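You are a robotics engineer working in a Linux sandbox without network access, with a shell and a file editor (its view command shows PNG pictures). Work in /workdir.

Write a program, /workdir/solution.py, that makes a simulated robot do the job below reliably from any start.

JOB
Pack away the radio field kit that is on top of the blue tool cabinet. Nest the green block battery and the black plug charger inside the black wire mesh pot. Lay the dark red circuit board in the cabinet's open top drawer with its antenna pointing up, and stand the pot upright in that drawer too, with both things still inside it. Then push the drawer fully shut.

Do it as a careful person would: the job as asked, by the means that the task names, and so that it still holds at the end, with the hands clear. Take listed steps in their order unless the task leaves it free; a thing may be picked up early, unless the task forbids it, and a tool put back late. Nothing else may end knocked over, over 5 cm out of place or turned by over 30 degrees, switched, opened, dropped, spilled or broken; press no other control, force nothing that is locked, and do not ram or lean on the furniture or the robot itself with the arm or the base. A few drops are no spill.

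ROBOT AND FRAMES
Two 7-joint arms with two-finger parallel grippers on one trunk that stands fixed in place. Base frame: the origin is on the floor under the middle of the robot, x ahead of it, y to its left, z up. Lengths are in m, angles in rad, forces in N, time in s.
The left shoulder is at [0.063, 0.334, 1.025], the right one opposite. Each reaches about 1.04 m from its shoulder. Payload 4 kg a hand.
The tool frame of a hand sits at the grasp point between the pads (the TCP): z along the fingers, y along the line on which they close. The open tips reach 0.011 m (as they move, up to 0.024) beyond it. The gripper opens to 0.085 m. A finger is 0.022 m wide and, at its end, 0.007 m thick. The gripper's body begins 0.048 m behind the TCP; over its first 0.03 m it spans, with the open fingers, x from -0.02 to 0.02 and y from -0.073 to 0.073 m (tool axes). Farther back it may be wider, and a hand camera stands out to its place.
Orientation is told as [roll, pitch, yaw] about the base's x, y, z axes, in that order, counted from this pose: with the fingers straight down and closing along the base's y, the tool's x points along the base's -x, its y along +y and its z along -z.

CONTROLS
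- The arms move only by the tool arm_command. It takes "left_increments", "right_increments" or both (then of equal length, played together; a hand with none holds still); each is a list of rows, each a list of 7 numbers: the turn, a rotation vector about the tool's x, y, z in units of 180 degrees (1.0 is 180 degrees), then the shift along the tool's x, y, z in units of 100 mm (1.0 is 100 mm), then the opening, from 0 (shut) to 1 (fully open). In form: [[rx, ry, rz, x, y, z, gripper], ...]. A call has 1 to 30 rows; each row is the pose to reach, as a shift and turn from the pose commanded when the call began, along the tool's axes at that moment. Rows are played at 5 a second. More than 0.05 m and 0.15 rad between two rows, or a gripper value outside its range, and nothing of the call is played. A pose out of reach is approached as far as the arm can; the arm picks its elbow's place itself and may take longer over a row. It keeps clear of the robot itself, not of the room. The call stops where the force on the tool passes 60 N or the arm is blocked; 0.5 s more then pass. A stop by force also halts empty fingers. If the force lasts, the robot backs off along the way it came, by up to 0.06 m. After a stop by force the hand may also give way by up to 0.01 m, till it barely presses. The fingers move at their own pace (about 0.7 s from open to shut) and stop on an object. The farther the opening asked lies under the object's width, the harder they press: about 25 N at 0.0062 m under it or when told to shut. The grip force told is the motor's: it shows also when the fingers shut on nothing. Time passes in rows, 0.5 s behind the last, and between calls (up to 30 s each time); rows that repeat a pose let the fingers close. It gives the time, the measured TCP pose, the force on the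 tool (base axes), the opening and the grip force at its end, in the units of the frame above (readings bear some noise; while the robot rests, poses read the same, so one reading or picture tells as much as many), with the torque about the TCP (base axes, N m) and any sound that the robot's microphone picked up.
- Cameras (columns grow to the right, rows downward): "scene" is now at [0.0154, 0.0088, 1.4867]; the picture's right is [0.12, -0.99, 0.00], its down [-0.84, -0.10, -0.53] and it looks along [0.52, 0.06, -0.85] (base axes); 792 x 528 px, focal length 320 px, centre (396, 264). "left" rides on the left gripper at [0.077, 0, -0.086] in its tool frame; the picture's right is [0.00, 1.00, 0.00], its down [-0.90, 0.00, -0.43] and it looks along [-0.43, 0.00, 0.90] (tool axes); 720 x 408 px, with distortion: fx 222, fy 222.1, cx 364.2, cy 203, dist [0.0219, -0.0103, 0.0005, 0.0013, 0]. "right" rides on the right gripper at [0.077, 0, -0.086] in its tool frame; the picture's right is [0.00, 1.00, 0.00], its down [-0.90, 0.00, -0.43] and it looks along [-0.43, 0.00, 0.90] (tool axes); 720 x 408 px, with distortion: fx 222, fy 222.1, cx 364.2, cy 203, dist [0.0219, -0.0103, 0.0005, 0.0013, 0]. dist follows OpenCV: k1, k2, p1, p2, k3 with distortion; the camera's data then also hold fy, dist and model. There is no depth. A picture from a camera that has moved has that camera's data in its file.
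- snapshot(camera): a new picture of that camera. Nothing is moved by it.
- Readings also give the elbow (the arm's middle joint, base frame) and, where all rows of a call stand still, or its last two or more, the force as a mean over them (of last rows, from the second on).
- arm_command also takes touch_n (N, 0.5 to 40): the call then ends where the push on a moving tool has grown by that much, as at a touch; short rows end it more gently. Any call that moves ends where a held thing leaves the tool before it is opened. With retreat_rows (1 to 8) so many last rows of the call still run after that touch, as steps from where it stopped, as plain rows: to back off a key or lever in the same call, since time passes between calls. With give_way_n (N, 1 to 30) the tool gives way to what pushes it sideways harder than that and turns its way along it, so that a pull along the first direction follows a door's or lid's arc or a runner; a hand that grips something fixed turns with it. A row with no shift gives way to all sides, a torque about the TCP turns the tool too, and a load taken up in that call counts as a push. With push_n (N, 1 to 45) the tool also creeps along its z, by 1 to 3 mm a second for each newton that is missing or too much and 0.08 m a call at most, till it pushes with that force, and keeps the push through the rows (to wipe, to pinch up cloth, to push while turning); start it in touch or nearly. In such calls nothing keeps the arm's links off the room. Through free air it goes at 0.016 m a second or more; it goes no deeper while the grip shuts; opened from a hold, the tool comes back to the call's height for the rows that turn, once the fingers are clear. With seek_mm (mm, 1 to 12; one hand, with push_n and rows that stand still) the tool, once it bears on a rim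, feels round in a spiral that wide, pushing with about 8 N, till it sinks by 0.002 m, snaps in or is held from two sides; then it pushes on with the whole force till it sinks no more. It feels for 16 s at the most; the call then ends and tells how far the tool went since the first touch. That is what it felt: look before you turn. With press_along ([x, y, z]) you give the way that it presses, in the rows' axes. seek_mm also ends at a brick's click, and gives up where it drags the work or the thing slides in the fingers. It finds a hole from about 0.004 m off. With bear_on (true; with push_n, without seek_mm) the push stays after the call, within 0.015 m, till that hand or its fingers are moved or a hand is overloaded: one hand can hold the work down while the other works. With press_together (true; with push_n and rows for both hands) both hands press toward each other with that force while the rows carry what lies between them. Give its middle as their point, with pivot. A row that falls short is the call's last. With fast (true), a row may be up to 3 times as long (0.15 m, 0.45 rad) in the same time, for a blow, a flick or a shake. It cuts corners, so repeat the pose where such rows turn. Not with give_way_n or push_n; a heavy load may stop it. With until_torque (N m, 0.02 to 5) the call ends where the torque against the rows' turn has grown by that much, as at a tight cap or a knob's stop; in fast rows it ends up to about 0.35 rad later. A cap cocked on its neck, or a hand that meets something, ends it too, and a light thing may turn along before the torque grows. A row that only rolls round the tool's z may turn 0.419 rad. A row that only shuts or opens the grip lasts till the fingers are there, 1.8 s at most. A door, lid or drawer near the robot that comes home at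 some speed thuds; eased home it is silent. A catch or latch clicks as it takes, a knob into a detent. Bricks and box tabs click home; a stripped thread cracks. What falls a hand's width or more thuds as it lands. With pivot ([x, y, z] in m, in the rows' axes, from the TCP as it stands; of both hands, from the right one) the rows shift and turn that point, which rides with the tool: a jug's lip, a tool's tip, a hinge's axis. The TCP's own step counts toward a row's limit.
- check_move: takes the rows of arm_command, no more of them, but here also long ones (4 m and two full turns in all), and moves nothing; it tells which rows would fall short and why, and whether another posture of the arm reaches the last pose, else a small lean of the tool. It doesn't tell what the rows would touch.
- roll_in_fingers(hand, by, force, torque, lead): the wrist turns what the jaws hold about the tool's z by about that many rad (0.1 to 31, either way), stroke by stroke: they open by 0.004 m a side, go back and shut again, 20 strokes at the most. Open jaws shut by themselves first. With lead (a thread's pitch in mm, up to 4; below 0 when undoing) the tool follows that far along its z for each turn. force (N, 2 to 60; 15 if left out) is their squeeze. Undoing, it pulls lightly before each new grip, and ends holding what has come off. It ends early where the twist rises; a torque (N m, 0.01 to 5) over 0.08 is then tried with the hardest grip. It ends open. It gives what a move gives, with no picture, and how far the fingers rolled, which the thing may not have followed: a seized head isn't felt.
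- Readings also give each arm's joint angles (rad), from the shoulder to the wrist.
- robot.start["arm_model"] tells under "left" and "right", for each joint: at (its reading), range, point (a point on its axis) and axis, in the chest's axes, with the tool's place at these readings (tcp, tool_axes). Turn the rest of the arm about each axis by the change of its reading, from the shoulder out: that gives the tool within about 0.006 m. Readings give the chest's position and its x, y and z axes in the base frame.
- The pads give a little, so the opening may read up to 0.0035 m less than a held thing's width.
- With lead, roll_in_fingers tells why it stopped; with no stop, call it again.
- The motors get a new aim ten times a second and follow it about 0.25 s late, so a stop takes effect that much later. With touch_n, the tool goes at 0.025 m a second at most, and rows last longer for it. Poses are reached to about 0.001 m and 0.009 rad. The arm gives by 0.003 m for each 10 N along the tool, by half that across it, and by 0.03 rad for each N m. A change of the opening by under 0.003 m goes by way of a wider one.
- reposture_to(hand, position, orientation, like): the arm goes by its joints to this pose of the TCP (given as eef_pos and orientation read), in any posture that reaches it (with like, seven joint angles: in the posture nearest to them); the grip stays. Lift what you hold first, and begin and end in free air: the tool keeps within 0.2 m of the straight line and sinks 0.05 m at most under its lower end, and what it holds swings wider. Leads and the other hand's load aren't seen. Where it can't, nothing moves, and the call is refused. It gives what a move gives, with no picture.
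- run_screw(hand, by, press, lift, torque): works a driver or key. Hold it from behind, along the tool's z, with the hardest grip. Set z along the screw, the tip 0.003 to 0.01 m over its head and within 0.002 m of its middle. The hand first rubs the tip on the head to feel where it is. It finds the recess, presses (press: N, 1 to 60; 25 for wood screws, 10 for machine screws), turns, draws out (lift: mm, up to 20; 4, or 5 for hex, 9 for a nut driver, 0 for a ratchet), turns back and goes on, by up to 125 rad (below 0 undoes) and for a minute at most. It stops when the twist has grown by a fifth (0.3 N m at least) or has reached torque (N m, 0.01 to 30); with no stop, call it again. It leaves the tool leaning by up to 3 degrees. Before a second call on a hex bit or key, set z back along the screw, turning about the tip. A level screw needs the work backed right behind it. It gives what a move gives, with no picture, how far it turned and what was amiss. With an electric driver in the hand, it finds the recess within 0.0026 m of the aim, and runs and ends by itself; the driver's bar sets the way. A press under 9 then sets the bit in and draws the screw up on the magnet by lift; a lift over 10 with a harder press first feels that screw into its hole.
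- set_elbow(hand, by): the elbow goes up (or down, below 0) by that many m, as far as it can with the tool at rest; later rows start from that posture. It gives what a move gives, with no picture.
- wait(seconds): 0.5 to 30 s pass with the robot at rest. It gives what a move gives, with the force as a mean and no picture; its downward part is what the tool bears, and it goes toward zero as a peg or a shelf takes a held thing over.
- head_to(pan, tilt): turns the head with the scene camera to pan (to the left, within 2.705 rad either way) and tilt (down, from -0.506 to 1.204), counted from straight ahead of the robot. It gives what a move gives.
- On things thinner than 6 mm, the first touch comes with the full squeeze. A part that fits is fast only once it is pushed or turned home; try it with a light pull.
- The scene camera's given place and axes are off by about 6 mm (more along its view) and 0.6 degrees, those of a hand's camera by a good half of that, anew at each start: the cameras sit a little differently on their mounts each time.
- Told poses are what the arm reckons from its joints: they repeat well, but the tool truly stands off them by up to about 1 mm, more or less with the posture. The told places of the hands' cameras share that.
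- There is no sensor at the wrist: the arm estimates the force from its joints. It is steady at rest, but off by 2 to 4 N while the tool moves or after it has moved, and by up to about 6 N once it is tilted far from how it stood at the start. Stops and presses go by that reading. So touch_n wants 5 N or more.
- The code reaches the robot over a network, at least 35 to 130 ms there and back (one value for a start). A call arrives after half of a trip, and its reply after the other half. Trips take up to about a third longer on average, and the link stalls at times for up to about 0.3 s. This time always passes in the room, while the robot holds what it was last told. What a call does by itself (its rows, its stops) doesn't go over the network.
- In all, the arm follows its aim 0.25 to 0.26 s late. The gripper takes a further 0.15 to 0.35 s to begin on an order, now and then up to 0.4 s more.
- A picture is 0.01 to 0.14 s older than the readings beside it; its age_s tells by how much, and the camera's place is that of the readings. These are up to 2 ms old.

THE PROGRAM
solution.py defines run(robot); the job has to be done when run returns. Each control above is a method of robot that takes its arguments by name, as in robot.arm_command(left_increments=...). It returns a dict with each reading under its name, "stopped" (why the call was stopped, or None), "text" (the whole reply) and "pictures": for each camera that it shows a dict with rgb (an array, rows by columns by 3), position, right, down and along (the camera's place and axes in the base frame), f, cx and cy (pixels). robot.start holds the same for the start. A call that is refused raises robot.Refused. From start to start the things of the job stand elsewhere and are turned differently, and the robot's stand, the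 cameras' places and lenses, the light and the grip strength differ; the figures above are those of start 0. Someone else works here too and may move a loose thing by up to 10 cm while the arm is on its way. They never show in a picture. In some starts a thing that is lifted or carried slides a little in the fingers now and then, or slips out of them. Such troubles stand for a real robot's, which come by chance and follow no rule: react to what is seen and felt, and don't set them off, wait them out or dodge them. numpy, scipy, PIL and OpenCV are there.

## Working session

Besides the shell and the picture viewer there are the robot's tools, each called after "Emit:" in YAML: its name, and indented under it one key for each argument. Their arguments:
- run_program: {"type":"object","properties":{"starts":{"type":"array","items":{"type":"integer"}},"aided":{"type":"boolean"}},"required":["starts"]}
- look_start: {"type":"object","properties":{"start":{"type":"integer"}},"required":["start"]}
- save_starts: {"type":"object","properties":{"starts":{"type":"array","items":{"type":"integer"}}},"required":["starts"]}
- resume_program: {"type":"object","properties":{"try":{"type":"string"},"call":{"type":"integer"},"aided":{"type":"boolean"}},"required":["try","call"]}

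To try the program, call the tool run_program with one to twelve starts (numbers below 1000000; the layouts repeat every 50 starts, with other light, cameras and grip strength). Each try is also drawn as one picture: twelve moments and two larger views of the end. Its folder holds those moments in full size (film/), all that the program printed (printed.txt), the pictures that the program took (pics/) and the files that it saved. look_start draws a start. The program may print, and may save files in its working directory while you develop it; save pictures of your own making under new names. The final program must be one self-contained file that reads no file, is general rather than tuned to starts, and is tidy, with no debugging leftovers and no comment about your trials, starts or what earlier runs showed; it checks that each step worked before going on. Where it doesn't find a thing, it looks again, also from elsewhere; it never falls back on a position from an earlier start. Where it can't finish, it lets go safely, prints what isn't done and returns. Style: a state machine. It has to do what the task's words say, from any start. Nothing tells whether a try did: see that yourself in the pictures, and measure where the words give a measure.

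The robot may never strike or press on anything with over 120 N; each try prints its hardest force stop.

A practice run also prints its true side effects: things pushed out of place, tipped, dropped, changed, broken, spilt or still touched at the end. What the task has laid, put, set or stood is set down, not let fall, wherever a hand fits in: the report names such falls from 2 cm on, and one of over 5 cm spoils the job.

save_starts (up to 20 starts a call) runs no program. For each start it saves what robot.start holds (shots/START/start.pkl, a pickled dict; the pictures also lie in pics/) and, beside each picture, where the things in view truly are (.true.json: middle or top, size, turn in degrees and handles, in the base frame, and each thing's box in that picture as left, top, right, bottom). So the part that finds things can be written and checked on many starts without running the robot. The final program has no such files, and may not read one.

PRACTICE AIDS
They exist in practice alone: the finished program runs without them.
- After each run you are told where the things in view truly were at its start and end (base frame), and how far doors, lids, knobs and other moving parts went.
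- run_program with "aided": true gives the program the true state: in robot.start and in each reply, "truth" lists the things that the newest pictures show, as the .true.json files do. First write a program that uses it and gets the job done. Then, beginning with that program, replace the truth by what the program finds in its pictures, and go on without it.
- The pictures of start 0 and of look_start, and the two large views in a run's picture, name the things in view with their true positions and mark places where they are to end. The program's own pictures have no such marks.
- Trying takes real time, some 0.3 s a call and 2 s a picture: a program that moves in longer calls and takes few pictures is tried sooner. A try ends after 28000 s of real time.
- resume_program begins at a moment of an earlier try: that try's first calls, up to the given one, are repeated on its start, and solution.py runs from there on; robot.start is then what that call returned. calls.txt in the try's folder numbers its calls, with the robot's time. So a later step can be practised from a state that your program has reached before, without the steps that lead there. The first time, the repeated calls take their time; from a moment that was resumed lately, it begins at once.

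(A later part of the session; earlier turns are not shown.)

```bash
cd /workdir && cat src/30_vision.py
```

```text
# ---------------------------------------------------------------------------- pictures

GREEN, LIME, RED, TINT, LIGHT, GLINT, BLUE, EDGE, EDGE_ACROSS = range(9)  # the maps made of each picture
FINGER_BALLS = 31  # so many of the hand's balls, the first ones, can show in its camera
NEAR = 0.16  # no farther from the camera than this is what the hand holds
CUBE = Box((-1, -1, -1), (1, 1, 1)).points()


def blurred(image, sigma):
    return cv2.GaussianBlur(image, (0, 0), sigma)


def feature_maps(rgb):
    """Colours, lightness, small glints and the edges' directions (as doubled angles), each up to about 1."""
    image = rgb.astype(np.float32)
    greyish = np.ptp(image, axis=-1) < 0.3 * image.max(-1)
    image *= 100 / np.maximum(np.median(image[greyish], axis=0), 20) if greyish.any() else 1
    red, green, blue = np.moveaxis(blurred(image, 0.7), -1, 0)
    scale = np.maximum(np.maximum(red, green), blue) + 20
    colours = [(green - np.maximum(red, blue) - np.maximum(red - blue, 0)) / 0.25, np.minimum(green - red, red - blue) / 0.2,
               (red - green) / 0.25, (np.ptp([red, green, blue], axis=0) - 0.12 * scale) / 0.2] / scale
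    light = np.log(image.mean(-1) + 15)
    smooth = blurred(light, 0.7)
    glint = cv2.morphologyEx(smooth, cv2.MORPH_TOPHAT, cv2.getStructuringElement(cv2.MORPH_ELLIPSE, (11, 11)))
    down, right = np.gradient(smooth)
    edge = blurred(np.dstack([right ** 2 - down ** 2, 2 * right * down]), 0.8)
    edge /= (length(edge)[..., None] + 0.03 ** 2) ** 0.75 * 0.15 ** 0.5
    maps = np.tanh(np.maximum([*colours, (smooth - blurred(light, 15)) / 0.7, glint / 0.7], 0))
    return np.concatenate([maps, [(blue - red) / 200], np.moveaxis(edge, -1, 0)]).astype(np.float32)


class View:
    """A picture without its lens's distortion, and where it was taken from."""

    def __init__(self, camera, picture, mounts, zoom=1.0):
        """mounts holds how each camera truly sits, against its told pose; a zoom below 1 suits near things."""
        self.camera, self.mounts = camera, mounts
        self.told = shift(picture["position"])
        self.told[:3, :3] = np.transpose([picture["right"], picture["down"], picture["along"]])
        focal, centre = np.float32([picture["f"], picture.get("fy", picture["f"])]), np.float32([picture["cx"], picture["cy"]])
        lens = np.vstack([np.c_[np.diag(focal), centre], Z])
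        rgb = cv2.undistort(picture["rgb"], lens, np.array(picture.get("dist", np.zeros(5))))
        self.focal, self.centre = focal * zoom, (centre + 0.5) * zoom - 0.5
        self.maps = feature_maps(cv2.resize(rgb, None, fx=zoom, fy=zoom, interpolation=cv2.INTER_AREA))
        self.free = np.zeros(self.maps.shape[1:], np.float32)  # how far one can see at each pixel
        self.free[8:-8, 8:-8] = 10

    @property
    def pose(self):
        return self.told @ self.mounts[self.camera]

    def limit(self, depths):
        self.free = np.minimum(self.free, cv2.erode(np.float32(depths), np.ones((7, 7))))

    def cover(self, pose, balls):
        """Notes that these balls, riding on the pose, hide what is behind them."""
        pixels, depths = self.project(balls[:, None, :3] + CUBE * np.minimum(balls[:, None, 3:], 0.016), pose)
        for corners, depth in zip(pixels, depths.mean(-1)):
            behind = np.full_like(self.free, 10)
            cv2.fillConvexPoly(behind, cv2.convexHull(corners.round().astype(np.int32)), float(depth))
            self.limit(behind)

    def cover_inside(self, cabinet):
        """Notes that the cabinet's top hides what is under it."""
        pixels = np.stack(np.indices(self.free.shape)[::-1], -1).reshape(-1, 2)
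        upper, lower = self.on_level(pixels, LIP_TOP), self.on_level(pixels, DRAWER_TOP)
        under = (np.abs(carry(inverse(cabinet), np.array([upper, lower]))[..., :2]) < TOP_HALF + GAP).all(-1).any(0)
        self.limit(np.where(under, self.project(lower)[1] + 0.012, 10).reshape(self.free.shape))

    def project(self, points, poses=np.eye(4)):
        """The pixels and depths of points that ride on the pose(s)."""
        seen = carry(inverse(self.pose) @ poses, points)
        depth = np.maximum(seen[..., 2], 1e-3)
        return seen[..., :2] / depth[..., None] * self.focal + self.centre, depth

    def on_level(self, pixels, height):
        """Where the pixels' rays meet that height."""
        rays = np.c_[(pixels - self.centre) / self.focal, np.ones(len(pixels))] @ self.pose[:3, :3].T
        return place(self.pose) + rays * ((height - place(self.pose)[2]) / np.minimum(rays[:, 2], -1e-3))[:, None]

    def shows(self, columns, rows, depth):
        return depth < cv2.remap(self.free, np.float32(columns), np.float32(rows), cv2.INTER_NEAREST)

    def sample(self, index, columns, rows):
        """The values of the map(s) at the pixels, which are given in two tables."""
        _, height, width = self.maps.shape
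        rows = np.clip(rows, 0, height - 1) + np.float32(index * height)
        return cv2.remap(self.maps.reshape(-1, width), np.float32(columns), np.float32(rows), cv2.INTER_LINEAR)


# ---------------------------------------------------------------------------- patterns
# A pattern tells how a thing looks, as probes: points on it where a map should be high or low.

PROBE = np.dtype([("point", "f4", 3), ("map", "i4"), ("weight", "f4"), ("along", "f4", 3), ("facing", "f4", (2, 3)),
                  ("slack", "f4")])


def probes(points, index, weight, along=0, facing=0, slack=0):
    """Probes that share the weight; along is the direction of an edge.

    A probe counts where both its facings point to the camera's side, or away by a cosine of slack at most.
    """
    found = np.zeros(len(points), PROBE)
    found["point"], found["map"], found["weight"] = points, index, weight / len(points)
    found["along"], found["facing"], found["slack"] = along, facing, slack
    return found


def dots(xs, ys, height, index, weight, facing=0):
    return probes(np.stack(grid(xs, ys, [height]), -1), index, weight, 0, facing)


def borders(box, only=None):
    """Yields, for each border of the box's faces, points on it, its direction, length and the two faces' normals."""
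    directions = np.vstack([np.eye(3), -np.eye(3)])
    for face, side in product(directions if only is None else [only], directions):
        along = np.cross(face, side)
        if along.any():
            size = 2 * np.abs(along) @ box.half
            steps = np.linspace(-0.4, 0.4, int(size / 0.012) + 2)[:, None] * size
            yield box.middle + (face + side) * box.half + steps * along, along, size, face, side


def edges(box, weight, only=None):
    """The box's visible edges, with that weight for each m."""
    return np.concatenate([probes(points, EDGE, weight * size, along, face)
                           for points, along, size, face, _ in borders(box, only)])


def contour(box, index, weight):
    """The map is high just within the box's outline, and low just outside it."""
    return np.concatenate([probes(points + sign * 0.0015 * (face + side), index, -sign * weight * size, 0, [face, -side])
                           for points, _, size, face, side in borders(box) for sign in (-1, 1)])


def mark(low, high, height, index, weight):
    """The map is high just within a level rectangle, and low just outside it."""
    return np.concatenate([probes(points + sign * 0.002 * side, index, -sign * weight * size, 0, Z)
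                           for points, _, size, _, side in borders(Box((*low, height), (*high, height)), Z)
                           for sign in (-1, 1)])


def circle(radius, height, weight, index=EDGE):
    return probes(ring(radius, height, 32), index, weight, np.cross(ring(1, 0, 32), Z))


def flanks(radius, low, high, weight):
    """The two upright lines of a cylinder's outline."""
    ends = ring(1, 0, 24)
    return np.concatenate([probes(np.linspace(low, high, 4)[:, None] * Z + radius * unit(first + second), EDGE, weight / 2, Z, facing)
                           for first, second in zip(ends, np.roll(ends, 1, 0)) for facing in ([first, -second], [-first, second])])


def prongs(across, index, weight):
    """Lines beside or on the charger's prongs, which its casing hides from behind."""
    out, y = grid(np.linspace(0.003, 0.017, 4), across)
    return probes(np.c_[0.012 + out, y, 0 * y], index, weight, X, X, out / np.hypot(out, 0.014))


CASING = Box((-0.0303, -0.0173, -0.0113), (0.0113, 0.0173, 0.0113))  # within its rounded edges
CELLS = Box((-0.013, -0.009, -0.024), (0.013, 0.009, 0.0215))
PRONGS = (-0.0095, 0.0095)
PATTERNS = {name: np.concatenate(parts) for name, parts in {
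    BATTERY: [contour(CELLS, GREEN, 8), edges(CELLS, 1.5), probes(CUBE * (0.010, 0.006, 0.018), GREEN, 0.6),
              dots((-0.0065, 0.0065), [0], 0.0235, GLINT, 0.15, Z), dots((-0.0065, 0.0065), [0], 0.0235, GREEN, -0.15, Z)],
    CHARGER: [edges(CASING, 5), prongs(PRONGS, GLINT, 1.0), prongs(PRONGS, EDGE, 0.3), prongs(PRONGS, TINT, -0.5),
              prongs((-0.016, 0, 0.016), GLINT, -0.6), dots([0.036], PRONGS, 0, GLINT, -0.2, Z),
              dots((-0.024, -0.017, 0.004), (-0.011, 0.011), 0.012, GLINT, -1.0, Z),
              dots((-0.024, -0.01, 0.004), (-0.011, 0, 0.011), 0, TINT, -1.5)],
    BOARD: [mark((0.044, -0.039), (0.057, -0.016), 0.013, LIME, 6), mark((-0.005, -0.006), (0.020, 0.019), 0.003, LIGHT, 6),
            mark((-0.002, -0.034), (0.011, -0.023), 0.013, LIGHT, 4), mark((-0.030, 0.039), (-0.006, 0.060), 0.004, LIGHT, 3),
            contour(SHAPES[BOARD][1], LIGHT, 4), contour(SHAPES[BOARD][0], RED, 1.5),
            dots(np.linspace(-0.02, 0.02, 5), (-0.011, 0.024, 0.031), 0, RED, 0.5, Z),
            edges(SHAPES[BOARD][0], 1.0, Z), edges(SHAPES[BOARD][1], 1.5), edges(SHAPES[BOARD][3], 1.5, Z)],
    POT: [circle(0.039, 0.0475, 1.2), circle(0.0395, -0.042, 0.8), circle(0.0395, 0.049, 1.0, GLINT),
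          circle(0.035, 0.049, -0.5, GLINT), circle(0.044, 0.049, -0.5, GLINT)],
    BEAKER: [circle(0.035, BEAKER_HEIGHT / 2, 1.0), circle(0.031, -0.045, 1.0), flanks(0.034, -0.035, 0.035, 0.5),
             circle(0.015, -0.045, 1.0, LIGHT), circle(0.041, -0.045, -1.0, LIGHT), circle(0.024, -0.045, -1.0, TINT)],
}.items()}


def match(view, pattern, poses):
    """For each pose, how well the pattern fits the picture, and how well it could at best."""
    if len(poses) > 600:
        return np.hstack([match(view, pattern, part) for part in np.array_split(poses, len(poses) // 300)])
    seen = (inverse(view.pose) @ poses).astype(np.float32)
    x, y, depth = (seen[:, row, :3] @ pattern["point"].T + seen[:, row, 3:] for row in range(3))
    depth = np.maximum(depth, 1e-3)
    x, y = x / depth, y / depth
    columns, rows = x * view.focal[0] + view.centre[0], y * view.focal[1] + view.centre[1]
    weight = pattern["weight"] * view.shows(columns, rows, depth)
    eye = -np.einsum("nij,ni->nj", seen[:, :3, :3], place(seen))
    for facing in np.moveaxis(pattern["facing"], 1, 0):
        weight *= eye @ facing.T + length(eye)[:, None] * pattern["slack"] >= (pattern["point"] * facing).sum(-1)
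    value = view.sample(pattern["map"], columns, rows)
    right, down, away = (seen[:, row, :3] @ pattern["along"].T for row in range(3))
    right, down = right - x * away, down - y * away
    size = right ** 2 + down ** 2 + 1e-9
    along = ((down ** 2 - right ** 2) * value - 2 * right * down * view.sample(EDGE_ACROSS, columns, rows)) / size
    edge = pattern["map"] == EDGE
    weight *= np.where(edge, np.sqrt(np.minimum(size, 1)), 1)
    return np.array([(weight * np.where(edge, along, value)).sum(-1), np.maximum(weight, 0).sum(-1)])


def scorer(views, pattern):
    return lambda poses: sum(match(view, pattern, poses)[0] for view in views)


def slid(poses, steps):
    """The poses, moved along x and y and turned about their own upright."""
    return shift(place(poses) + steps * (1, 1, 0)) @ turn(Z, steps[..., 2]) @ axes_of(poses)


def climb(score, poses, reach, moved=slid):
    """The poses, each moved by about reach at most to where the score peaks, and their scores; best first."""
    steps = np.stack(grid(*[(0, -1, 1)] * 3), -1) * reach / 4
    for size in 0.75 ** np.arange(11):
        trials = moved(poses[:, None], steps * size)
        scores = score(trials.reshape(-1, 4, 4)).reshape(len(poses), -1)
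        poses, scores = trials[np.arange(len(poses)), scores.argmax(1)], scores.max(1)
    return poses[np.argsort(-scores)], -np.sort(-scores)


def peaks(score, poses, count, apart=0.006):
    """The best of the poses, leaving out those that hardly differ from a better one."""
    poses, found = poses[np.argsort(-score(poses))[:3000]], []
    while len(poses) and len(found) < count:
        found.append(poses[0])
        poses = poses[(length(place(poses) - place(poses[0])) > apart) | (length(poses[:, :3, 0] - poses[0, :3, 0]) > 0.4)]
    return np.array(found)


# ---------------------------------------------------------------------------- the cabinet in the pictures

LIP = Box((*-TOP_HALF, TOP), (*TOP_HALF, LIP_TOP))
LIP_PATTERN = np.concatenate([probes(points[::3] - inward * side, BLUE, weight * size)
                              for points, _, size, _, side in borders(LIP, Z)
                              for inward, weight in ((0.004, 1), (0.035, -0.7))])
ALONG_HANDLE = np.linspace(-0.27, 0.27, 15)
HANDLE_PATTERN = np.concatenate([
    dots(np.array(xs) - TOP_HALF[0], ALONG_HANDLE, 0.817, index, weight) for xs, index, weight in (
        ((-0.030, -0.017, -0.004), LIGHT, 1.0), ((-0.036, -0.040), LIGHT, -0.5), ((0.002, 0.006), LIGHT, -0.5),
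        ((-0.028, -0.017, -0.007, -0.002), TINT, -2.0), ((0.002, 0.007), TINT, 1.0))])


def lip_edges(view, cabinet):
    """The edges of the lip's top behind which this view sees no more blue; they face into the lip."""
    eye, found = place(inverse(cabinet) @ view.pose), []
    for points, along, _, _, side in borders(LIP, Z):
        beyond = (eye - points[0]) @ side
        if beyond > 0:
            found.append(probes(points - (TOP_HALF[0] - MAT_HALF[0]) * side, BLUE, 1, along, side))
        else:
            found.append(probes(points, BLUE, 1, along, -side))
    return np.concatenate(found)


def seen_edges(view, cabinet, reach):
    """The lip's edge points that the view shows, the pixels at which it does and their directions across the edge."""
    lip = lip_edges(view, cabinet)
    pixels, depth = view.project(lip["point"], cabinet)
    across = unit((view.project(lip["point"] + 0.001 * lip["along"], cabinet)[0] - pixels)[:, ::-1] * (1, -1))
    inward = view.project(lip["point"] + 0.001 * lip["facing"][:, 0], cabinet)[0] - pixels
    across *= np.sign((across * inward).sum(-1, keepdims=True))
    steps = np.arange(-reach - 1, reach + 1.1, 0.2)
    profile = view.sample(BLUE, *(pixels.T[..., None] + steps * across.T[..., None]))
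    rise = profile[:, 10:] - profile[:, :-10]
    best = rise.argmax(1)
    good = view.shows(*pixels.T[:, None], depth + 0.02)[0] & (rise.max(1) > 0.05) & (best > 0) & (best < rise.shape[1] - 1)
    return lip["point"][good], (pixels + steps[best + 5, None] * across)[good], across[good]


def calibrate(views, cabinet):
    """Fits the cabinet's pose and the cameras' mounts to the lip's edges; returns the pose and the misfit in pixels."""
    mounts = views[0].mounts
    usual = np.array([0.003] * 3 + [0.35 * DEG] * 3)  # by how much a camera is off its told pose

    def apply(values):
        for camera, error in zip(mounts, values[3:].reshape(-1, 6) * usual):
            mounts[camera] = shift(error[:3]) @ turn(error[3:])
        return slid(cabinet, 0.01 * values[:3])

    def misfit(values, sightings):
        pose = apply(values)
        return np.concatenate([((view.project(points, pose)[0] - pixels) * across).sum(-1)
                               for view, (points, pixels, across) in zip(views, sightings)] + [0.7 * values[3:]])

    values = np.zeros(3 + 6 * len(mounts))
    for reach in (7, 4, 3):
        sightings = [seen_edges(view, apply(values), reach) for view in views]
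        fit = least_squares(misfit, values, args=[sightings], loss="soft_l1", f_scale=0.5)
        values = fit.x
    return apply(values), np.median(np.abs(fit.fun))


def find_cabinet(views, near, reach, step):
    """The cabinet's pose, sought that far around a place, or None."""
    x, y = grid(*[np.arange(-reach, reach, step)] * 2)
    score = scorer(views, LIP_PATTERN)
    poses, scores = climb(score, peaks(score, shift(np.c_[x, y, 0 * x]) @ near, 8, 0.02), np.array([2 * step, 2 * step, 0.05]))
    return poses[0] if scores[0] > 0.1 * len(views) else None


def find_drawer(views, cabinet):
    """How far the top drawer is out, or None."""
    outs = np.arange(-0.01, 0.38, 0.0005)
    score, best = sum(match(view, HANDLE_PATTERN, cabinet @ shift(-outs[:, None] * X)) for view in views)
    return outs[score.argmax()] if score.max() > 0.15 * max(best[score.argmax()], 1) else None


def find_cloth(views, cabinet):
    """The patch of the mat that the blue cloth covers, or None."""
    x, y = np.meshgrid(*[np.arange(-half + 0.02, half - 0.02, 0.003) for half in MAT_HALF])
    votes = 0
    for view in views:
        pixels, depth = view.project(np.stack([x, y, 0 * x + TOP + CLOTH_THICKNESS], -1), cabinet)
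        pixels = np.moveaxis(pixels, -1, 0)
        votes += view.shows(*pixels, depth) * np.where(view.sample(BLUE, *pixels) > 0.2, 1, -1)
    count, labels, stats, _ = cv2.connectedComponentsWithStats(np.uint8(votes > 0))
    if count == 1 or stats[1:, cv2.CC_STAT_AREA].max() < 500:
        return None
    covered = labels == 1 + stats[1:, cv2.CC_STAT_AREA].argmax()
    middle, (long, wide), angle = cv2.minAreaRect(np.float32(np.c_[x[covered], y[covered]]))
    patch = Box((-long / 2, -wide / 2, 0), (long / 2, wide / 2, TOP + CLOTH_THICKNESS - 0.0015 - GAP))
    return Body([patch], cabinet @ shift([*middle, 0]) @ turn(Z, angle * DEG))


# ---------------------------------------------------------------------------- the things in the pictures

# The map in which a thing stands out, and its points that do.
ANCHORS = {BATTERY: (GREEN, [(0, 0, -0.012), (0, 0, 0), (0, 0, 0.012)]),
           CHARGER: (GLINT, [(0.022, y, 0) for y in PRONGS]), BOARD: (LIME, [(0.0505, -0.0275, 0.013)])}
# The ways it can lie.
RESTS = {BATTERY: [np.eye(4), turn(X, 90 * DEG), turn(Y, 90 * DEG)],
         CHARGER: [np.eye(4), turn(X, 90 * DEG), turn(Y, -90 * DEG)], BOARD: [np.eye(4)]}
# The share of a perfect fit that something else may reach by chance.
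CHANCE = {BATTERY: 0.28, CHARGER: 0.33, BOARD: 0.25, POT: 0.38, BEAKER: 0.24}
SURE = 0.08     # a fit that is better than chance by this share is beyond doubt
IN_PLACE = 0.4  # the least fit of a thing that has not been moved


def spots(view, index):
    """The pixels at which the map has a peak, the highest first."""
    smooth = blurred(view.maps[index], 1.0 if index == GLINT else 3.0)
    rows, columns = np.nonzero((smooth == cv2.dilate(smooth, np.ones((7, 7)))) & (smooth > 0.12) & (view.free > NEAR))
    return np.c_[columns, rows][np.argsort(-smooth[rows, columns])]


def guesses(views, name, level, possible):
    """Poses on that level at which the thing may be; possible is a test for its place."""
    if name in (POT, BEAKER):
        x, y = grid(np.arange(0.2, 1.4, 0.005), np.arange(-0.6, 0.6, 0.005))
        places = np.c_[x, y, 0 * x + level + (POT_HEIGHT if name == POT else BEAKER_HEIGHT) / 2]
        return shift(places[possible(places)])
    index, anchors = ANCHORS[name]
    found = []
    for view in views:
        pixels = spots(view, index)
        for rest, anchor in product(RESTS[name], np.array(anchors, float)):
            turned = resting(name, turn(Z, np.arange(0, 360, 10) * DEG) @ rest, level)
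            offsets = carry(turned, anchor[None])[:, 0]
            poses = shift(view.on_level(pixels, offsets[0, 2])[:, None] - offsets) @ turned
            within = possible(place(poses))
            found.append(poses[within & (np.cumsum(within.any(1)) <= 70)[:, None]])
    return np.concatenate(found)


def evidence(views, name):
    """A score for poses of the thing: above 0 where the pictures speak for it, below where against."""
    return lambda poses: sum((1, -CHANCE[name]) @ match(view, PATTERNS[name], poses) for view in views)


def refine(views, name, poses, reach):
    return climb(evidence(views, name), poses, np.array([reach, reach, 0 if name in (POT, BEAKER) else 40 * reach]))


def locate(room, views, name, near=None):
    """The thing's pose on the mat or in the drawer, or None, and how sure that is; near narrows the search."""
    others = [Body(SOLIDS[other], pose) for other, pose in room.things.items() if other != name]
    others += [Body(SOLIDS[BEAKER], pose) for pose in room.beakers]
    solids = others + [Body(furniture(room.drawer_out), room.cabinet)]
    found = [(None, 0.0)]
    for level in [TOP] if name == BEAKER else [TOP, DRAWER_FLOOR]:
        def possible(places):
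            feet = places * (1, 1, 0) + (level + 0.008) * Z
            good = room.level_under(places) == level
            if near is not None:
                good &= length((places - near)[..., :2]) < 0.14
            return np.all([good] + [body.distance(feet) > 0.008 for body in others], axis=0)

        poses = guesses(views, name, level, possible)
        if len(poses):
            poses, scores = refine(views, name, peaks(evidence(views, name), poses, 30), 0.01)
            free = possible(place(poses)) & (clearance(solids, poses, specks(name)) > -0.005)
            found += zip(poses[free], scores[free])
    pose, score = max(found, key=lambda entry: entry[1])
    if pose is None:
        return None, 0.0
    if room.on_cloth(place(pose)):
        pose = refine(views, name, shift([CLOTH_THICKNESS * Z]) @ pose, 0.004)[0][0]
    return pose, (score - 0.15) / (1 + sum(match(view, PATTERNS[name], pose[None])[1, 0] for view in views))


def find_beakers(room, views):
    """The poses of the beakers."""
    room = replace(room, beakers=[])
    while (pose := locate(room, views, BEAKER)[0]) is not None:
        room.beakers.append(pose)
    return room.beakers


def has_left(view, name, pose):
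    """Whether the picture shows that the thing is no longer within a few mm of the pose."""
    score, best = match(view, PATTERNS[name], refine([view], name, pose[None], 0.004)[0])[:, 0]
    return best > 0.3 and score < IN_PLACE * best


def pot_contents(view, pot):
    """What a look into the pot shows: the battery by its green, the charger by edges across the rest of the floor."""
    floor = view.free > NEAR
    for radius, height in ((POT_INNER - 0.006, POT_FLOOR - POT_HEIGHT / 2), (POT_INNER - 0.003, POT_HEIGHT / 2)):
        corners = view.project(ring(radius, height, 24), pot)[0].round().astype(np.int32)
        floor &= cv2.fillConvexPoly(np.zeros(floor.shape, np.uint8), corners, 1) > 0
    green = view.maps[GREEN] > 0.35
    rest = floor & (cv2.distanceTransform(np.uint8(~green), cv2.DIST_L2, 3) > 9)
    crossed = rest & (np.hypot(*view.maps[EDGE:]) > 0.45)
    shown = {BATTERY: (green & floor).sum() > 0.04 * floor.sum(), CHARGER: crossed.sum() > 0.15 * rest.sum()}
    return {name for name in shown if shown[name]}
```

```bash
cd /workdir && cat src/40_arm.py src/50_job.py
```

```text
# ---------------------------------------------------------------------------- moving

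FREE, LOADED, LIFTING, SLOW = (0.030, 0.11), (0.018, 0.07), (0.010, 0.05), (0.006, 0.03)  # m and rad a row
TOUCH = 7.0  # N


class Trouble(Exception):
    """A step has not worked out; the state machine takes stock and goes on from there."""


def paced(poses, pace):
    """The path after its first pose, cut into rows of at most that length and turn."""
    steps = np.maximum(length(np.diff(place(poses), axis=0)) / pace[0],
                       length(rotation_vector(inverse(poses[:-1]) @ poses[1:])) / pace[1])
    passed = np.r_[0, np.cumsum(steps + 1e-6)]
    marks = np.linspace(0, passed[-1], int(passed[-1]) + 2)[1:]
    index = np.clip(np.searchsorted(passed, marks) - 1, 0, len(steps) - 1)
    share = (marks - passed[index]) / (steps[index] + 1e-6)
    first, last = poses[index], poses[index + 1]
    return (shift(share[:, None] * (place(last) - place(first))) @ first
            @ turn(rotation_vector(inverse(first) @ last), share))


class Link:
    """The robot and its latest readings."""

    def __init__(self, robot):
        self.robot, self.readings = robot, robot.start

    def call(self, control, **arguments):
        try:
            reply = getattr(self.robot, control)(**arguments)
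        except self.robot.Refused as refusal:
            raise Trouble(f"{control} was refused: {refusal}") from refusal
        self.readings = {**self.readings, **reply}
        return reply


class Arm:
    def __init__(self, link, side):
        self.link, self.side, self.opening = link, side, FULL_OPENING
        self.aim = self.pose  # the pose last commanded, from which the next rows count

    def reading(self, name):
        return np.array(self.link.readings[f"{self.side}_{name}"])

    @property
    def pose(self):
        roll, pitch, yaw = self.reading("orientation")
        return shift(self.reading("eef_pos")) @ turn(Z, yaw) @ turn(Y, pitch) @ turn(X, roll) @ FINGERS_DOWN

    @property
    def width(self):
        return float(self.reading("grip_width"))

    def play(self, poses, **options):
        """One call through these poses; returns why it stopped, if it did."""
        steps = inverse(self.aim) @ poses
        rows = np.c_[rotation_vector(steps) / np.pi, place(steps) * 10, np.full(len(steps), self.opening / FULL_OPENING)]
        stopped = self.link.call("arm_command", **{f"{self.side}_increments": rows.tolist()}, **options)["stopped"]
        in_touch = abs(self.reading("ft_force")).max() > TOUCH
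        self.aim = poses[-1] if in_touch and not stopped else self.pose
        return stopped

    def grip(self, opening):
        self.opening = float(np.clip(opening, 0, FULL_OPENING))
        for _ in range(2):
            self.play(np.array([self.aim] * 3))

    def move(self, poses, pace):
        """Goes on from here through the poses, keeping the elbow up and off the walls."""
        rows = paced(np.concatenate([[self.aim], poses]), pace)
        turned = np.cumsum(np.r_[0, difference(rows[:-1], rows[1:])[1]])
        calls = max(len(rows) // 28, int(turned[-1] / 1.0)) + 1
        for part in np.array_split(rows, min(calls, len(rows))):
            stopped = self.play(part)
            if stopped or difference(self.pose, part[-1])[0] > 0.012:
                raise Trouble(f"the {self.side} arm did not get through: {stopped or 'it fell short'}")
            if length(self.reading("elbow") - elbow_place(self.side, self.pose)) > 0.055:
                self.link.call("set_elbow", hand=self.side, by=0.3)
                self.aim = self.pose

    def feel(self, pose, force=TOUCH):
        """Goes slowly straight to the pose, or until something is touched; returns the distance left."""
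        rows = paced(np.array([self.aim, pose]), SLOW)
        for part in np.array_split(rows, len(rows) // 28 + 1):
            if self.play(part, touch_n=force):
                break
        return difference(self.pose, pose)[0]

    def rise(self, height):
        """Goes straight up to that height, if it is lower."""
        if place(self.pose)[2] < height:
            self.feel(shift((height - place(self.pose)[2]) * Z) @ self.pose, force=2 * TOUCH)

    def reposture(self, pose):
        """Goes to the pose by the joints, and there holds the elbow up."""
        angles = Rotation.from_matrix((pose @ FINGERS_DOWN)[:3, :3]).as_euler("xyz")
        stopped = self.link.call("reposture_to", hand=self.side, position=place(pose).tolist(),
                                 orientation=angles.tolist(), like=posture(self.side, pose)[0].tolist())["stopped"]
        self.aim = self.pose
        if stopped:
            raise Trouble(f"the {self.side} arm was stopped: {stopped}")


# ---------------------------------------------------------------------------- the job

ORDER = (BATTERY, CHARGER, BOARD, POT)
# The distance and the slant from which each thing shows best.
CLOSE_LOOK = {BATTERY: (0.20, 25 * DEG), CHARGER: (0.20, 10 * DEG), BOARD: (0.24, 0), POT: (0.22, 0)}
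SHUT_WITHIN = 0.004
MOST_TROUBLES, MOST_STEPS = 12, 250


class State(Enum):
    BEGIN = auto()
    SURVEY = auto()
    MEASURE = auto()
    TAKE_STOCK = auto()
    CHOOSE = auto()
    INSPECT = auto()
    REACH = auto()
    GRASP = auto()
    CARRY = auto()
    AIM = auto()
    NEST = auto()
    SET_DOWN = auto()
    CHECK = auto()
    PUSH = auto()
    CHECK_DRAWER = auto()
    RECOVER = auto()
    GIVE_UP = auto()
    DONE = auto()


class Job:
    """The state machine: the method of each state does one step, checks it and names the next state."""

    def __init__(self, robot):
        self.link = Link(robot)
        self.arms = {side: Arm(self.link, side) for side in SIDES}
        self.mounts = {camera: np.eye(4) for camera in ("scene", *SIDES)}
        self.room = Room()
        self.overview, self.views = None, []  # the head's picture and those of the latest survey
        self.plan = None
        self.measured = self.doubted = self.holding = self.pushed = False
        self.surveys = 0
        self.moves = Counter()  # how often each thing was moved aside

    def run(self):
        state, steps, troubles = State.BEGIN, 0, 0
        while state is not State.DONE:
            steps += 1
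            if troubles > MOST_TROUBLES or steps > MOST_STEPS:
                state = State.GIVE_UP
            try:
                state = getattr(self, state.name.lower())()
            except Trouble as trouble:
                print(f"{state.name}: {trouble}")
                troubles += 1
                state = State.RECOVER

    # ------------------------------------------------------------------------ moving and looking

    @property
    def arm(self):
        return self.arms[self.plan.grasp.side]

    def left_to_do(self):
        return [name for name in ORDER if name not in self.room.nested
                and not (name in (BOARD, POT) and self.room.in_drawer(name))]

    def travel(self, side, pose, opening):
        """Brings an empty hand to the pose, with the other one parked; tells whether it has a clear way there."""
        for other in SIDES:
            if other != side and pose is not PARKED[side]:
                self.park(other)
        arm = self.arms[side]
        balls = np.vstack([hand_balls(arm.opening), hand_balls(opening)])
        legs = route(side, arm.pose, pose, balls, self.room.obstacles(side))
        if legs:
            arm.move(legs[0], LOADED)
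            arm.opening = opening
            arm.move(np.concatenate(legs[1:]), FREE)
        return bool(legs)

    def park(self, side):
        arm = self.arms[side]
        if max(difference(arm.pose, PARKED[side])) > 0.05 and not self.travel(side, PARKED[side], arm.opening):
            arm.rise(place(PARKED[side])[2])
            arm.reposture(PARKED[side])

    def picture(self, camera, zoom=1.0):
        view = View(camera, self.link.call("snapshot", camera=camera)["pictures"][camera], self.mounts, zoom)
        if camera in SIDES:
            arm = self.arms[camera]
            view.cover(arm.pose, hand_balls(arm.width)[:FINGER_BALLS])
            if self.holding:
                view.cover(arm.pose, self.plan.grasp.balls()[HAND_BALLS:] + (0, 0, 0, 0.008))
            if self.measured:
                view.cover_inside(self.room.cabinet)
        return view

    def look(self, target, distance, slant=0, sides=SIDES, roll=None):
        """A picture of the target from above, by the hand that gets the best view of it."""
        choices = []
        for side in sides:
            near = posture(side, self.arms[side].pose)[0][6] if roll is None else roll
            poses = viewpoints(self.room, side, target, distance, slant, near)
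            choices += [(cost, side, pose) for cost, pose in poses[:40:8]]
        for _, side, pose in sorted(choices, key=lambda choice: choice[0]):
            if self.travel(side, pose, FULL_OPENING):
                return self.picture(side)
        raise Trouble("there is no way to a place to look from")

    def find_closely(self, name, side, roll=None):
        """Finds the thing around where it should be, if need be from more sides; returns the picture that shows it."""
        expected, (distance, slant) = place(self.room.things[name]), CLOSE_LOOK[name]
        for farther, turned in ((0, roll), (0.06, -1.0), (0.12, 1.0)):
            view = self.look(expected, distance + farther, slant, SIDES if farther else [side], turned)
            pose, sureness = locate(self.room, [view], name, near=expected)
            if sureness > SURE:
                self.room.things[name] = pose
                return view
        del self.room.things[name]
        raise Trouble(f"the {name} is not where it should be")

    def look_into_pot(self, side):
        view = self.find_closely(POT, side)
        return pot_contents(view, self.room.things[POT])

    def check_hold(self):
        if self.arm.width < 0.002:
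            raise Trouble(f"the {self.plan.grasp.name} is no longer in the fingers")

    def let_go(self, spread, way):
        """Opens the fingers by that much and draws the hand off along the way."""
        self.arm.grip(self.arm.width + spread)
        self.holding = False
        self.arm.move([shift(way) @ self.arm.pose], SLOW)

    # ------------------------------------------------------------------------ finding things

    def begin(self):
        """Parks the hands and finds the cabinet with the head's camera."""
        for side, arm in self.arms.items():
            arm.reposture(PARKED[side])
        for pan, tilt in ((0.0, 0.85), (0.4, 0.7), (-0.4, 0.7)):
            self.link.call("head_to", pan=pan, tilt=tilt)
            self.overview = self.picture("scene")
            self.room.cabinet = find_cabinet([self.overview], shift(0.9 * X), 0.4, 0.008)
            if self.room.cabinet is not None:
                return State.SURVEY
        raise Trouble("the cabinet is not to be seen")

    def survey(self):
        """Looks over the cabinet with the hands' cameras; later times from elsewhere, and into the drawer too."""
        again = self.surveys > 0
        aside = again * carry(turn(Z, 2.4 * self.surveys), 0.04 * X[None])[0]
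        stops = [(-0.30, 1.1)] * again + [(-0.16, 2.2), (-0.04, 0.0)]
        self.views = []
        self.surveys += 1
        for side, y in (("right", -0.15), ("left", 0.15)):
            for x, roll in stops:
                target = carry(self.room.cabinet, np.array([[x, y, TOP]]))[0] + aside
                self.views.append(self.look(target, 0.36, sides=[side], roll=roll))
        return State.TAKE_STOCK if self.measured else State.MEASURE

    def measure(self):
        """Measures the cabinet, its drawer and the cloth on it, and how the cameras sit."""
        room = self.room
        cabinet = find_cabinet(self.views, room.cabinet, 0.06, 0.005)
        cabinet, misfit = (None, np.inf) if cabinet is None else calibrate([self.overview, *self.views], cabinet)
        drawer_out = find_drawer(self.views, cabinet) if misfit < 0.6 else None
        if drawer_out is None:
            raise Trouble("the cabinet and its drawer do not show clearly")
        room.cabinet, room.drawer_out, room.cloth = cabinet, drawer_out, find_cloth(self.views, cabinet)
        for view in self.views:
            view.cover_inside(cabinet)
        self.measured = True
        return State.TAKE_STOCK

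    def take_stock(self):
        """Finds the things in the survey's pictures, the large ones first."""
        room = self.room
        room.things = {}
        for name in (BOARD, POT):
            pose, sureness = locate(room, self.views, name)
            if sureness < SURE / 2:
                raise Trouble(f"the {name} is not to be seen")
            room.things[name] = pose
        room.beakers = find_beakers(room, self.views)
        unseen = set()
        for name in (BATTERY, CHARGER):
            pose, sureness = locate(room, self.views, name)
            if pose is not None:
                room.things[name] = pose
            if sureness < SURE:
                unseen.add(name)

        # A thing counts as nested if two of three agree: it was put in, it shows in there, it shows nowhere else.
        disputed = room.nested ^ unseen
        room.nested &= unseen
        if disputed:
            room.nested |= disputed & self.look_into_pot(self.views[-1].camera)
        room.things = {name: pose for name, pose in room.things.items() if name not in room.nested}
        for name in self.left_to_do():
            if name not in room.things:
                raise Trouble(f"the {name} is not to be seen")
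        return State.CHOOSE

    # ------------------------------------------------------------------------ taking a thing

    def choose(self):
        """Plans the next step of the job."""
        if not self.left_to_do():
            return State.PUSH
        name = self.left_to_do()[0]
        self.plan = next_plan(self.room, name, lambda thing: self.moves[thing] < 2)
        if not self.plan:
            raise Trouble(f"the {name} cannot be reached")
        return State.INSPECT

    def inspect(self):
        """Looks closely at the thing that is to be taken, and fits the plan to where it is."""
        planned = self.plan.grasp
        name, side, expected = planned.name, planned.side, self.room.things[planned.name]
        self.find_closely(name, side, posture(side, planned.pose)[0][6])
        if difference(expected, self.room.things[name])[0] > 0.02:
            print(f"The {name} has been moved.")
            self.doubted = False
            return State.CHOOSE
        for grasp in grasps(self.room, name, [side], like=planned.pose)[:12:4]:
            plan = difference(grasp.pose, planned.pose)[1] < 25 * DEG and delivery(self.room, grasp, self.plan.goal)
            if plan:
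                self.plan = plan
                return State.REACH
        return State.CHOOSE

    def reach(self):
        """Brings the fingers before the thing, and looks whether it still is there."""
        grasp = self.plan.grasp
        if not self.travel(grasp.side, grasp.ready, grasp.opening):
            self.room.failed_grasps.append(grasp.pose)
            return State.CHOOSE
        gone = has_left(self.picture(grasp.side, zoom=0.75), grasp.name, self.room.things[grasp.name])
        self.doubted = gone and not self.doubted  # a doubt that a closer look did not bear out is dropped
        return State.INSPECT if self.doubted else State.GRASP

    def grasp(self):
        """Goes in and shuts the fingers on the thing."""
        grasp, arm = self.plan.grasp, self.arm
        if arm.feel(grasp.pose) < 0.004:
            arm.grip(0)
            self.holding = 0.6 * grasp.width < arm.width < grasp.width + 0.008
            if self.holding:
                del self.room.things[grasp.name]
                return State.CARRY
            arm.grip(grasp.opening)
        self.room.failed_grasps.append(grasp.pose)
        arm.move([grasp.ready], SLOW)
        raise Trouble(f"the fingers did not get the {grasp.name}")

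    # ------------------------------------------------------------------------ putting it in its place

    def carry(self):
        """Lifts the held thing and brings it over its goal."""
        lift, *onward = self.plan.legs
        self.arm.move(lift, LIFTING)
        self.arm.move(np.concatenate(onward), LOADED)
        self.check_hold()
        return State.AIM if self.plan.goal is nestings else State.SET_DOWN

    def aim(self):
        """Looks whether the pot still stands under the held thing, and follows it if it does not."""
        room, arm, plan = self.room, self.arm, self.plan
        views = [self.picture(arm.side, zoom=0.75)]
        if not has_left(views[0], POT, room.things[POT]):
            return State.NEST
        arm.move([shift(0.07 * Z) @ plan.above], LOADED)
        views.append(self.picture(arm.side))
        pose, sureness = locate(room, views, POT, near=place(room.things[POT]))
        if sureness < SURE / 2:
            raise Trouble("the pot is not where it should be")
        if difference(pose, room.things[POT])[0] < 0.004:
            arm.move([plan.above], LOADED)
            return State.NEST
        print("The pot has been moved.")
        room.things[POT] = pose
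        self.plan = delivery(room, plan.grasp, nestings, start=arm.pose) or plan
        if self.plan is plan:
            raise Trouble("there is no way into the pot")
        return State.CARRY

    def nest(self):
        """Lowers the held thing into the pot as far as it goes, and releases it there."""
        plan, arm, name = self.plan, self.arm, self.plan.grasp.name
        rim = place(self.room.things[POT])[2] + POT_HEIGHT / 2
        highest = max(rim - 0.005, place(plan.down @ plan.grasp.hold)[2] + 0.005)
        for aside in np.outer([0, 0.007, -0.007], unit(np.cross(plan.down[:3, 1], Z))):
            arm.move([shift(aside) @ plan.above], SLOW)
            arm.feel(shift(aside) @ plan.down)
            self.check_hold()
            if place(arm.pose @ plan.grasp.hold)[2] < highest:
                self.let_go(LET_GO, (place(plan.above) - place(arm.pose))[2] * Z)
                self.room.nested.add(name)
                return State.CHECK
            arm.move([shift(aside) @ plan.above], SLOW)
        raise Trouble(f"the {name} does not go into the pot")

    def set_down(self):
        """Lowers the held thing until it stands, and releases it."""
        plan, arm, name = self.plan, self.arm, self.plan.grasp.name
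        arm.move([shift(0.035 * Z) @ plan.down], LOADED)
        arm.feel(shift(-0.015 * Z) @ plan.down)
        self.check_hold()
        if place(arm.pose)[2] - place(plan.down)[2] > 0.03:
            arm.move([plan.above], SLOW)
            raise Trouble(f"the {name} met something on its way down")
        self.room.things[name] = plan.down @ plan.grasp.hold
        self.moves[name] += plan.goal is top_places
        self.let_go(2 * LET_GO, APPROACH * Z)
        return State.CHECK

    def check(self):
        """Looks whether the thing is where it was put."""
        name, side, goal = self.plan.grasp.name, self.plan.grasp.side, self.plan.goal
        if goal is nestings or name == POT:
            contents = self.look_into_pot(side)
            on_top = CHARGER if CHARGER in self.room.nested else BATTERY
            if on_top in self.room.nested - contents:
                raise Trouble(f"the {on_top} does not show in the pot")
        else:
            self.find_closely(name, side)
        print(f"The {name} is", "in the pot." if goal is nestings
              else "in the drawer." if self.room.in_drawer(name) else "on a handier spot.")
        return State.CHOOSE

    # ------------------------------------------------------------------------ shutting the drawer

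    def push(self):
        """Eases the drawer home with the fingertips."""
        self.pushed = True
        way = self.room.cabinet[:3, 0]
        for side, before, home in pushes(self.room)[:60:6]:
            if self.travel(side, before, 0):
                arm = self.arms[side]
                arm.feel(shift(0.012 * way) @ home, force=20)
                self.room.slide_drawer(max((place(home) - place(arm.pose)) @ way, 0))
                arm.move([shift(-PUSH_START * way) @ arm.pose], SLOW)
                return State.CHECK_DRAWER
        raise Trouble("no hand gets to the drawer's handle")

    def check_drawer(self):
        """Looks from above whether the drawer is shut."""
        room = self.room
        front = carry(room.cabinet, np.array([[-TOP_HALF[0] - room.drawer_out - 0.04, 0, TOP]]))[0]
        for roll in (None, -1.0, 1.0):
            drawer_out = find_drawer([self.look(front, 0.28, roll=roll)], room.cabinet)
            if drawer_out is not None:
                room.slide_drawer(max(drawer_out, 0))
                break
        if drawer_out is None or drawer_out > SHUT_WITHIN:
            raise Trouble("the drawer is not seen to be shut")
        for side in SIDES:
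            self.park(side)
        print("The drawer is shut, and the job is done.")
        return State.DONE

    # ------------------------------------------------------------------------ trouble

    def recover(self):
        """Puts down what is still held, or frees the hands and takes stock anew."""
        if self.holding:
            self.arm.grip(0)
            if self.arm.width > 0.002:
                plan = delivery(self.room, self.plan.grasp, top_places, start=self.arm.pose)
                if plan and self.plan.goal is not top_places:
                    self.plan = plan
                    return State.CARRY
                self.put_down()
            self.holding = False
        for arm in self.arms.values():
            arm.rise(TOP + POT_HEIGHT + 0.04)
        return State.BEGIN if self.room.cabinet is None else State.PUSH if self.pushed else State.SURVEY

    def put_down(self):
        """Sets the held thing on what is under it, or back where it was taken if that is only the room's floor."""
        arm, grasp = self.arm, self.plan.grasp
        if not self.room.level_under(carry(arm.pose @ grasp.hold, outline(grasp.name))).all():
            arm.rise(TOP + POT_HEIGHT + 0.12)
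            arm.move([shift((place(arm.pose) - place(grasp.pose))[2] * Z) @ grasp.pose], LOADED)
        arm.feel(shift((DRAWER_FLOOR - place(arm.pose)[2]) * Z) @ arm.pose)
        self.let_go(2 * LET_GO, APPROACH * Z)

    def give_up(self):
        """Lets go safely, draws the hands back and tells what is not done."""
        with suppress(Trouble):
            if self.holding:
                self.put_down()
            for side in SIDES if self.room.cabinet is not None else ():
                self.park(side)
        steps = [f"the {name} is not in the {'drawer' if name in (BOARD, POT) else 'pot'}" for name in self.left_to_do()]
        print("Not done:", "; ".join(steps + ["the drawer is not shut."]))
        return State.DONE


def run(robot):
    Job(robot).run()
```

```bash
cd /workdir && cat build.sh dev/tail.py dev/sub.py dev/vis.py dev/w1.py dev/t2.py dev/show.py dev/tr.py; ls runs dev
```

```text
cd /workdir && cat src/10_model.py src/20_plan.py src/30_vision.py src/40_arm.py src/50_job.py > solution.py
[ "$1" = dev ] && cat dev/tail.py >> solution.py
python3 -c "import ast;ast.parse(open('solution.py').read())"; python3 -m pyflakes solution.py 2>/dev/null | head

# ---- practice only
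import pickle,time
NAMES={'block battery':BATTERY,'plug charger':CHARGER,'pen pot':POT,'dark red radio development board':BOARD}
KEY={v:k for k,v in NAMES.items()}
LOG=[];CALLS=[];KNOWN={};JOB=[];TRACE=[];FULL=[]
_call=Link.call
def call(self,control,**a):
    r=_call(self,control,**a);j=JOB[0]
    now={t['name']:t for t in r.get('truth',[])};KNOWN.update(now)
    CALLS.append((control,{k:v for k,v in a.items() if 'incr' not in k},{k:v for k,v in r.items() if k not in('pictures','truth')},TRACE[-1]))
    if control=='snapshot':
        cam=a['camera'];e=dict(cam=cam,pic=dict(r['pictures'][cam]),truth=now,known=dict(KNOWN),stack=[TRACE[-1]]*2,nested=set(j.room.nested),clock=self.readings['clock'],call=len(CALLS),things=dict(j.room.things))
        if cam!='scene':
            e.update(tool=j.arms[cam].pose,width=j.arms[cam].width,holding=j.holding)
            if j.plan: e.update(name=j.plan.grasp.name,hold=j.plan.grasp.hold)
        LOG.append(e)
    elif r['stopped'] and 'touch_n' not in a: print('  STOP',len(CALLS),r['stopped'][:90])
    return r
Link.call=call
_locate=locate
def locate(room,views,name,near=None):
    p,s=_locate(room,views,name,near)
    if name!=BEAKER:
        t=KNOWN.get(KEY[name]);err=np.nan if p is None or not t else 1000*length(place(p)-t['centre'])
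        FULL.append(f'locate {len(LOG)-1} {name} n{len(views)} s{s:.2f} e{err:.1f}')
        if (s<SURE+0.02 or err>4) and name not in room.nested: print('  ',FULL[-1])
    return p,s
_left=has_left
def has_left(view,name,pose):
    s,b=match(view,PATTERNS[name],refine([view],name,pose[None],0.004)[0])[:,0];FULL.append(f'fit {len(LOG)-1} {name} {s/max(b,1e-6):.2f} b{b:.1f}')
    r=_left(view,name,pose)
    if r: print('  ',FULL[-1])
    return r
_drawer=find_drawer
def find_drawer(views,cabinet):
    r=_drawer(views,cabinet);FULL.append(f'drawer {r}');return r
for st in State:
    if st is not State.DONE:
        def wrap_(n,f):
            def g(self):
                TRACE.append(n);t=time.process_time();c=len(CALLS)
                try: return f(self)
                finally:
                    p=self.plan
                    FULL.append(f'{n} calls {c}-{len(CALLS)} t{self.link.readings["clock"]:.0f} cpu{time.process_time()-t:.0f} '+(f'{p.grasp.name} {p.grasp.side} {p.goal.__name__} c{p.grasp.cost:.0f}>{p.cost:.0f} w{self.arm.width:.4f}' if p else ''))
            return g
        setattr(Job,st.name.lower(),wrap_(st.name.lower(),getattr(Job,st.name.lower())))
def run(robot):
    j=Job(robot);JOB.append(j)
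    try: j.run()
    finally:
        print('steps',len(TRACE),'pics',len(LOG),[f for f in FULL if f.startswith('drawer')][-1:])
        open('trace.txt','w').write('\n'.join(FULL)+'\n')
        pickle.dump(CALLS,open('calls.pkl','wb'));pickle.dump(LOG,open('log.pkl','wb'))
        pickle.dump((j.room.cabinet,j.mounts),open('cal.pkl','wb'))
def sub(path, pairs):
    s=open(path).read()
    for a,b in pairs:
        assert s.count(a)==1,(path,a,s.count(a))
        s=s.replace(a,b)
    open(path,'w').write(s)
import sys,pickle,time
sys.path.insert(0,'dev')
for f in ('10_model','20_plan','30_vision'): exec(compile(open(f'src/{f}.py').read(),f,'exec'))
import data
from data import runs,crop,KEY
def mk(e,mounts,zoom=1.0):
    v=View(e['cam'],e['pic'],mounts,zoom);p=e['pic']
    if e['cam']!='scene': v.cover(e['tool'],hand_balls(e['width'])[:FINGER_BALLS])
    v.rgb=cv2.resize(cv2.undistort(p['rgb'],np.array([[p['f'],0,p['cx']],[0,p.get('fy',p['f']),p['cy']],[0,0,1]]),np.array(p.get('dist',np.zeros(5)))),None,fx=zoom,fy=zoom,interpolation=cv2.INTER_AREA);return v
def fresh(): return {c:np.eye(4) for c in ('scene','left','right')}
def trueC(L):
    o=L[0]['known']['top tool cabinet drawer inside']['top'];return np.array([o[0]+0.21,o[1],0])
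def true_pose(e,n):
    t=e['known'][KEY[n]]
    if t['tilt']>20 and n==BATTERY: return shift(t['centre'])@turn(Z,t['yaw']*DEG)@turn(X,np.pi/2)
    return shift(t['centre'])@turn(Z,0 if n==POT else t['yaw']*DEG)
def mm(x): return np.round(np.asarray(x)*1000,1)
CAL=pickle.load(open('dev/cal.pkl','rb'))
def yawerr(n,P,T):
    if n==POT: return 0
    a=np.degrees(np.arctan2(*(inverse(T)@P)[1::-1,0]))
    return round((a+90)%180-90 if n==BATTERY else a)

import os
def cal_of(n): return pickle.load(open(f'runs/{n}/cal.pkl','rb')) if os.path.exists(f'runs/{n}/cal.pkl') else CAL[n]
exec(open('dev/vis.py').read())
for n,L in runs():
    t=time.time();M=fresh();V=[mk(e,M) for e in L[:5]];C=trueC(L)
    def cab(views,near,reach,step):
        P=find_cabinet(views,near,reach,step);return P,scorer(views,LIP_PATTERN)(P[None])[0]/len(views)
    P,s1=cab(V[:1],shift([0.88,0,0]),0.4,0.008);d0=find_drawer(V[:1],P)
    P2,s2=cab(V[1:],P,0.06,0.005);cabn,r=calibrate(V,P2)
    H=V[1:]
    for v in H: v.cover_inside(cabn)
    room=Room(cabn,find_drawer(H,cabn),cloth=find_cloth(H,cabn));o=''
    for nm in (BOARD,POT,BEAKER,BATTERY,CHARGER):
        if nm==BEAKER:
            room.beakers=find_beakers(room,H);o+=' B'+' '.join('%s%.2f'%(mm(place(b)-C)[:2].round(),evidence(H,BEAKER)(b[None])[0]) for b in room.beakers);continue
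        p,s=locate(room,H,nm);room.things[nm]=p;o+=' %s %.2f e%.0f'%(nm[:3],s,length(mm(place(p)-place(true_pose(L[4],nm)))))
    print(n[9:],'%.2f %.2f r%.2f'%(s1,s2,r),d0 and round(d0,4),round(room.drawer_out,4),o,'%.0fs'%(time.time()-t),flush=True)
print(mm(place(room.cloth.pose)-C),room.cloth.parts)
import sys
for f in('src/10_model.py','src/20_plan.py','dev/truthroom.py'):exec(open(f).read())
for s in map(int,sys.argv[1:]):
    r=room_of(start_truth(s));out=f'{s:2d}';t0=time.time();moves=Counter()
    for n in(BATTERY,CHARGER,BOARD,POT):
      while True:
        p=next_plan(r,n,lambda k:moves[k]<2)
        if not p: out+=f' | {n[:3]} NONE';break
        g=p.grasp;H=p.down@g.hold
        out+=f' | {g.name[:3]} {g.side[0]} c{g.cost:.0f} t{tilt(g.pose):.0f} >c{p.cost:.0f} t{tilt(p.down):.0f}'
        if p.goal is top_places:
            moves[g.name]+=1;r.things[g.name]=H;out+=' MOVE'+str(np.round((place(H)-place(r.cabinet))[:2],2));continue
        if p.goal is nestings: del r.things[n];r.nested.add(n)
        else: r.things[n]=H
        break
    P=pushes(r)
    print(out,'| push',P[0][0][0] if P else None,'%.0f'%tilt(P[0][1]) if P else '','%.0fs'%(time.time()-t0),flush=True)
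# show.py RUN idx[:zoom]...  -> v/a.png
exec(open('dev/vis.py').read())
L=pickle.load(open(f'runs/{sys.argv[1]}/log.pkl','rb'));ims=[]
for a in sys.argv[2:]:
    i,*z=a.split(':');e=L[int(i)];im=cv2.resize(e['pic']['rgb'],(720,408));z=float(z[0]) if z else 1
    M=np.array([[1/z,0,360-360/z],[0,1/z,204-204/z]]);im=cv2.warpAffine(im,M,(720,408),flags=cv2.INTER_CUBIC|cv2.WARP_INVERSE_MAP)
    im=(255*(im/255.)**0.75).astype(np.uint8);cv2.putText(im,f"{i} {e['stack'][0]}",(5,20),0,0.6,(255,255,0),1);ims.append(im)
data.sheet(ims,2)
import pickle,sys
K={'b':'block battery','c':'plug charger','p':'pen pot','d':'dark red radio development board'}
L=pickle.load(open(f'runs/{sys.argv[1]}/log.pkl','rb'));last=None
for i,e in enumerate(L):
    t=e['known'].get(K[sys.argv[2]]);t=t and (t['centre'],t['yaw'],t['tilt'])
    if t!=last: print(i,e['stack'][0],t)
    last=t
dev:
aided_eyes.py
aided_tail.py
ba.py
base.py
build_aided.sh
cal.pkl
cal0.npy
calls.py
cam.py
data.py
drw.py
e1.py
e2.py
e3.py
e4.py
e5.py
e6.py
hand.py
hand2.py
hand3.py
lip.py
mont.py
moved.py
res.npy
show.py
sub.py
t1.py
t2.py
t3.py
t4.py
t5.py
tail.py
tr.py
truthroom.py
v1.py
v10.py
v11.py
v12.py
v13.py
v14.py
v2.py
v3.py
v4.py
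v5.py
v6.py
v7.py
v8.py
v9.py
vis.py
w1.py
w2.py
w3.py
w4.py
w5.py
w6.py

runs:
003_start0
004_start0
005_start0
006_start0
007_start0
008_start0
009_start0
010_start23
010_start26
010_start28
010_start3
010_start32
010_start9
011_start32
012_start9
013_start9
014_start125
014_start162
014_start213
014_start251
014_start322
014_start386
014_start429
014_start469
014_start530
014_start567
014_start608
014_start73
015_start50
015_start75
016_start109
016_start136
016_start162
016_start28
016_start322
016_start530
016_start567
016_start73
```

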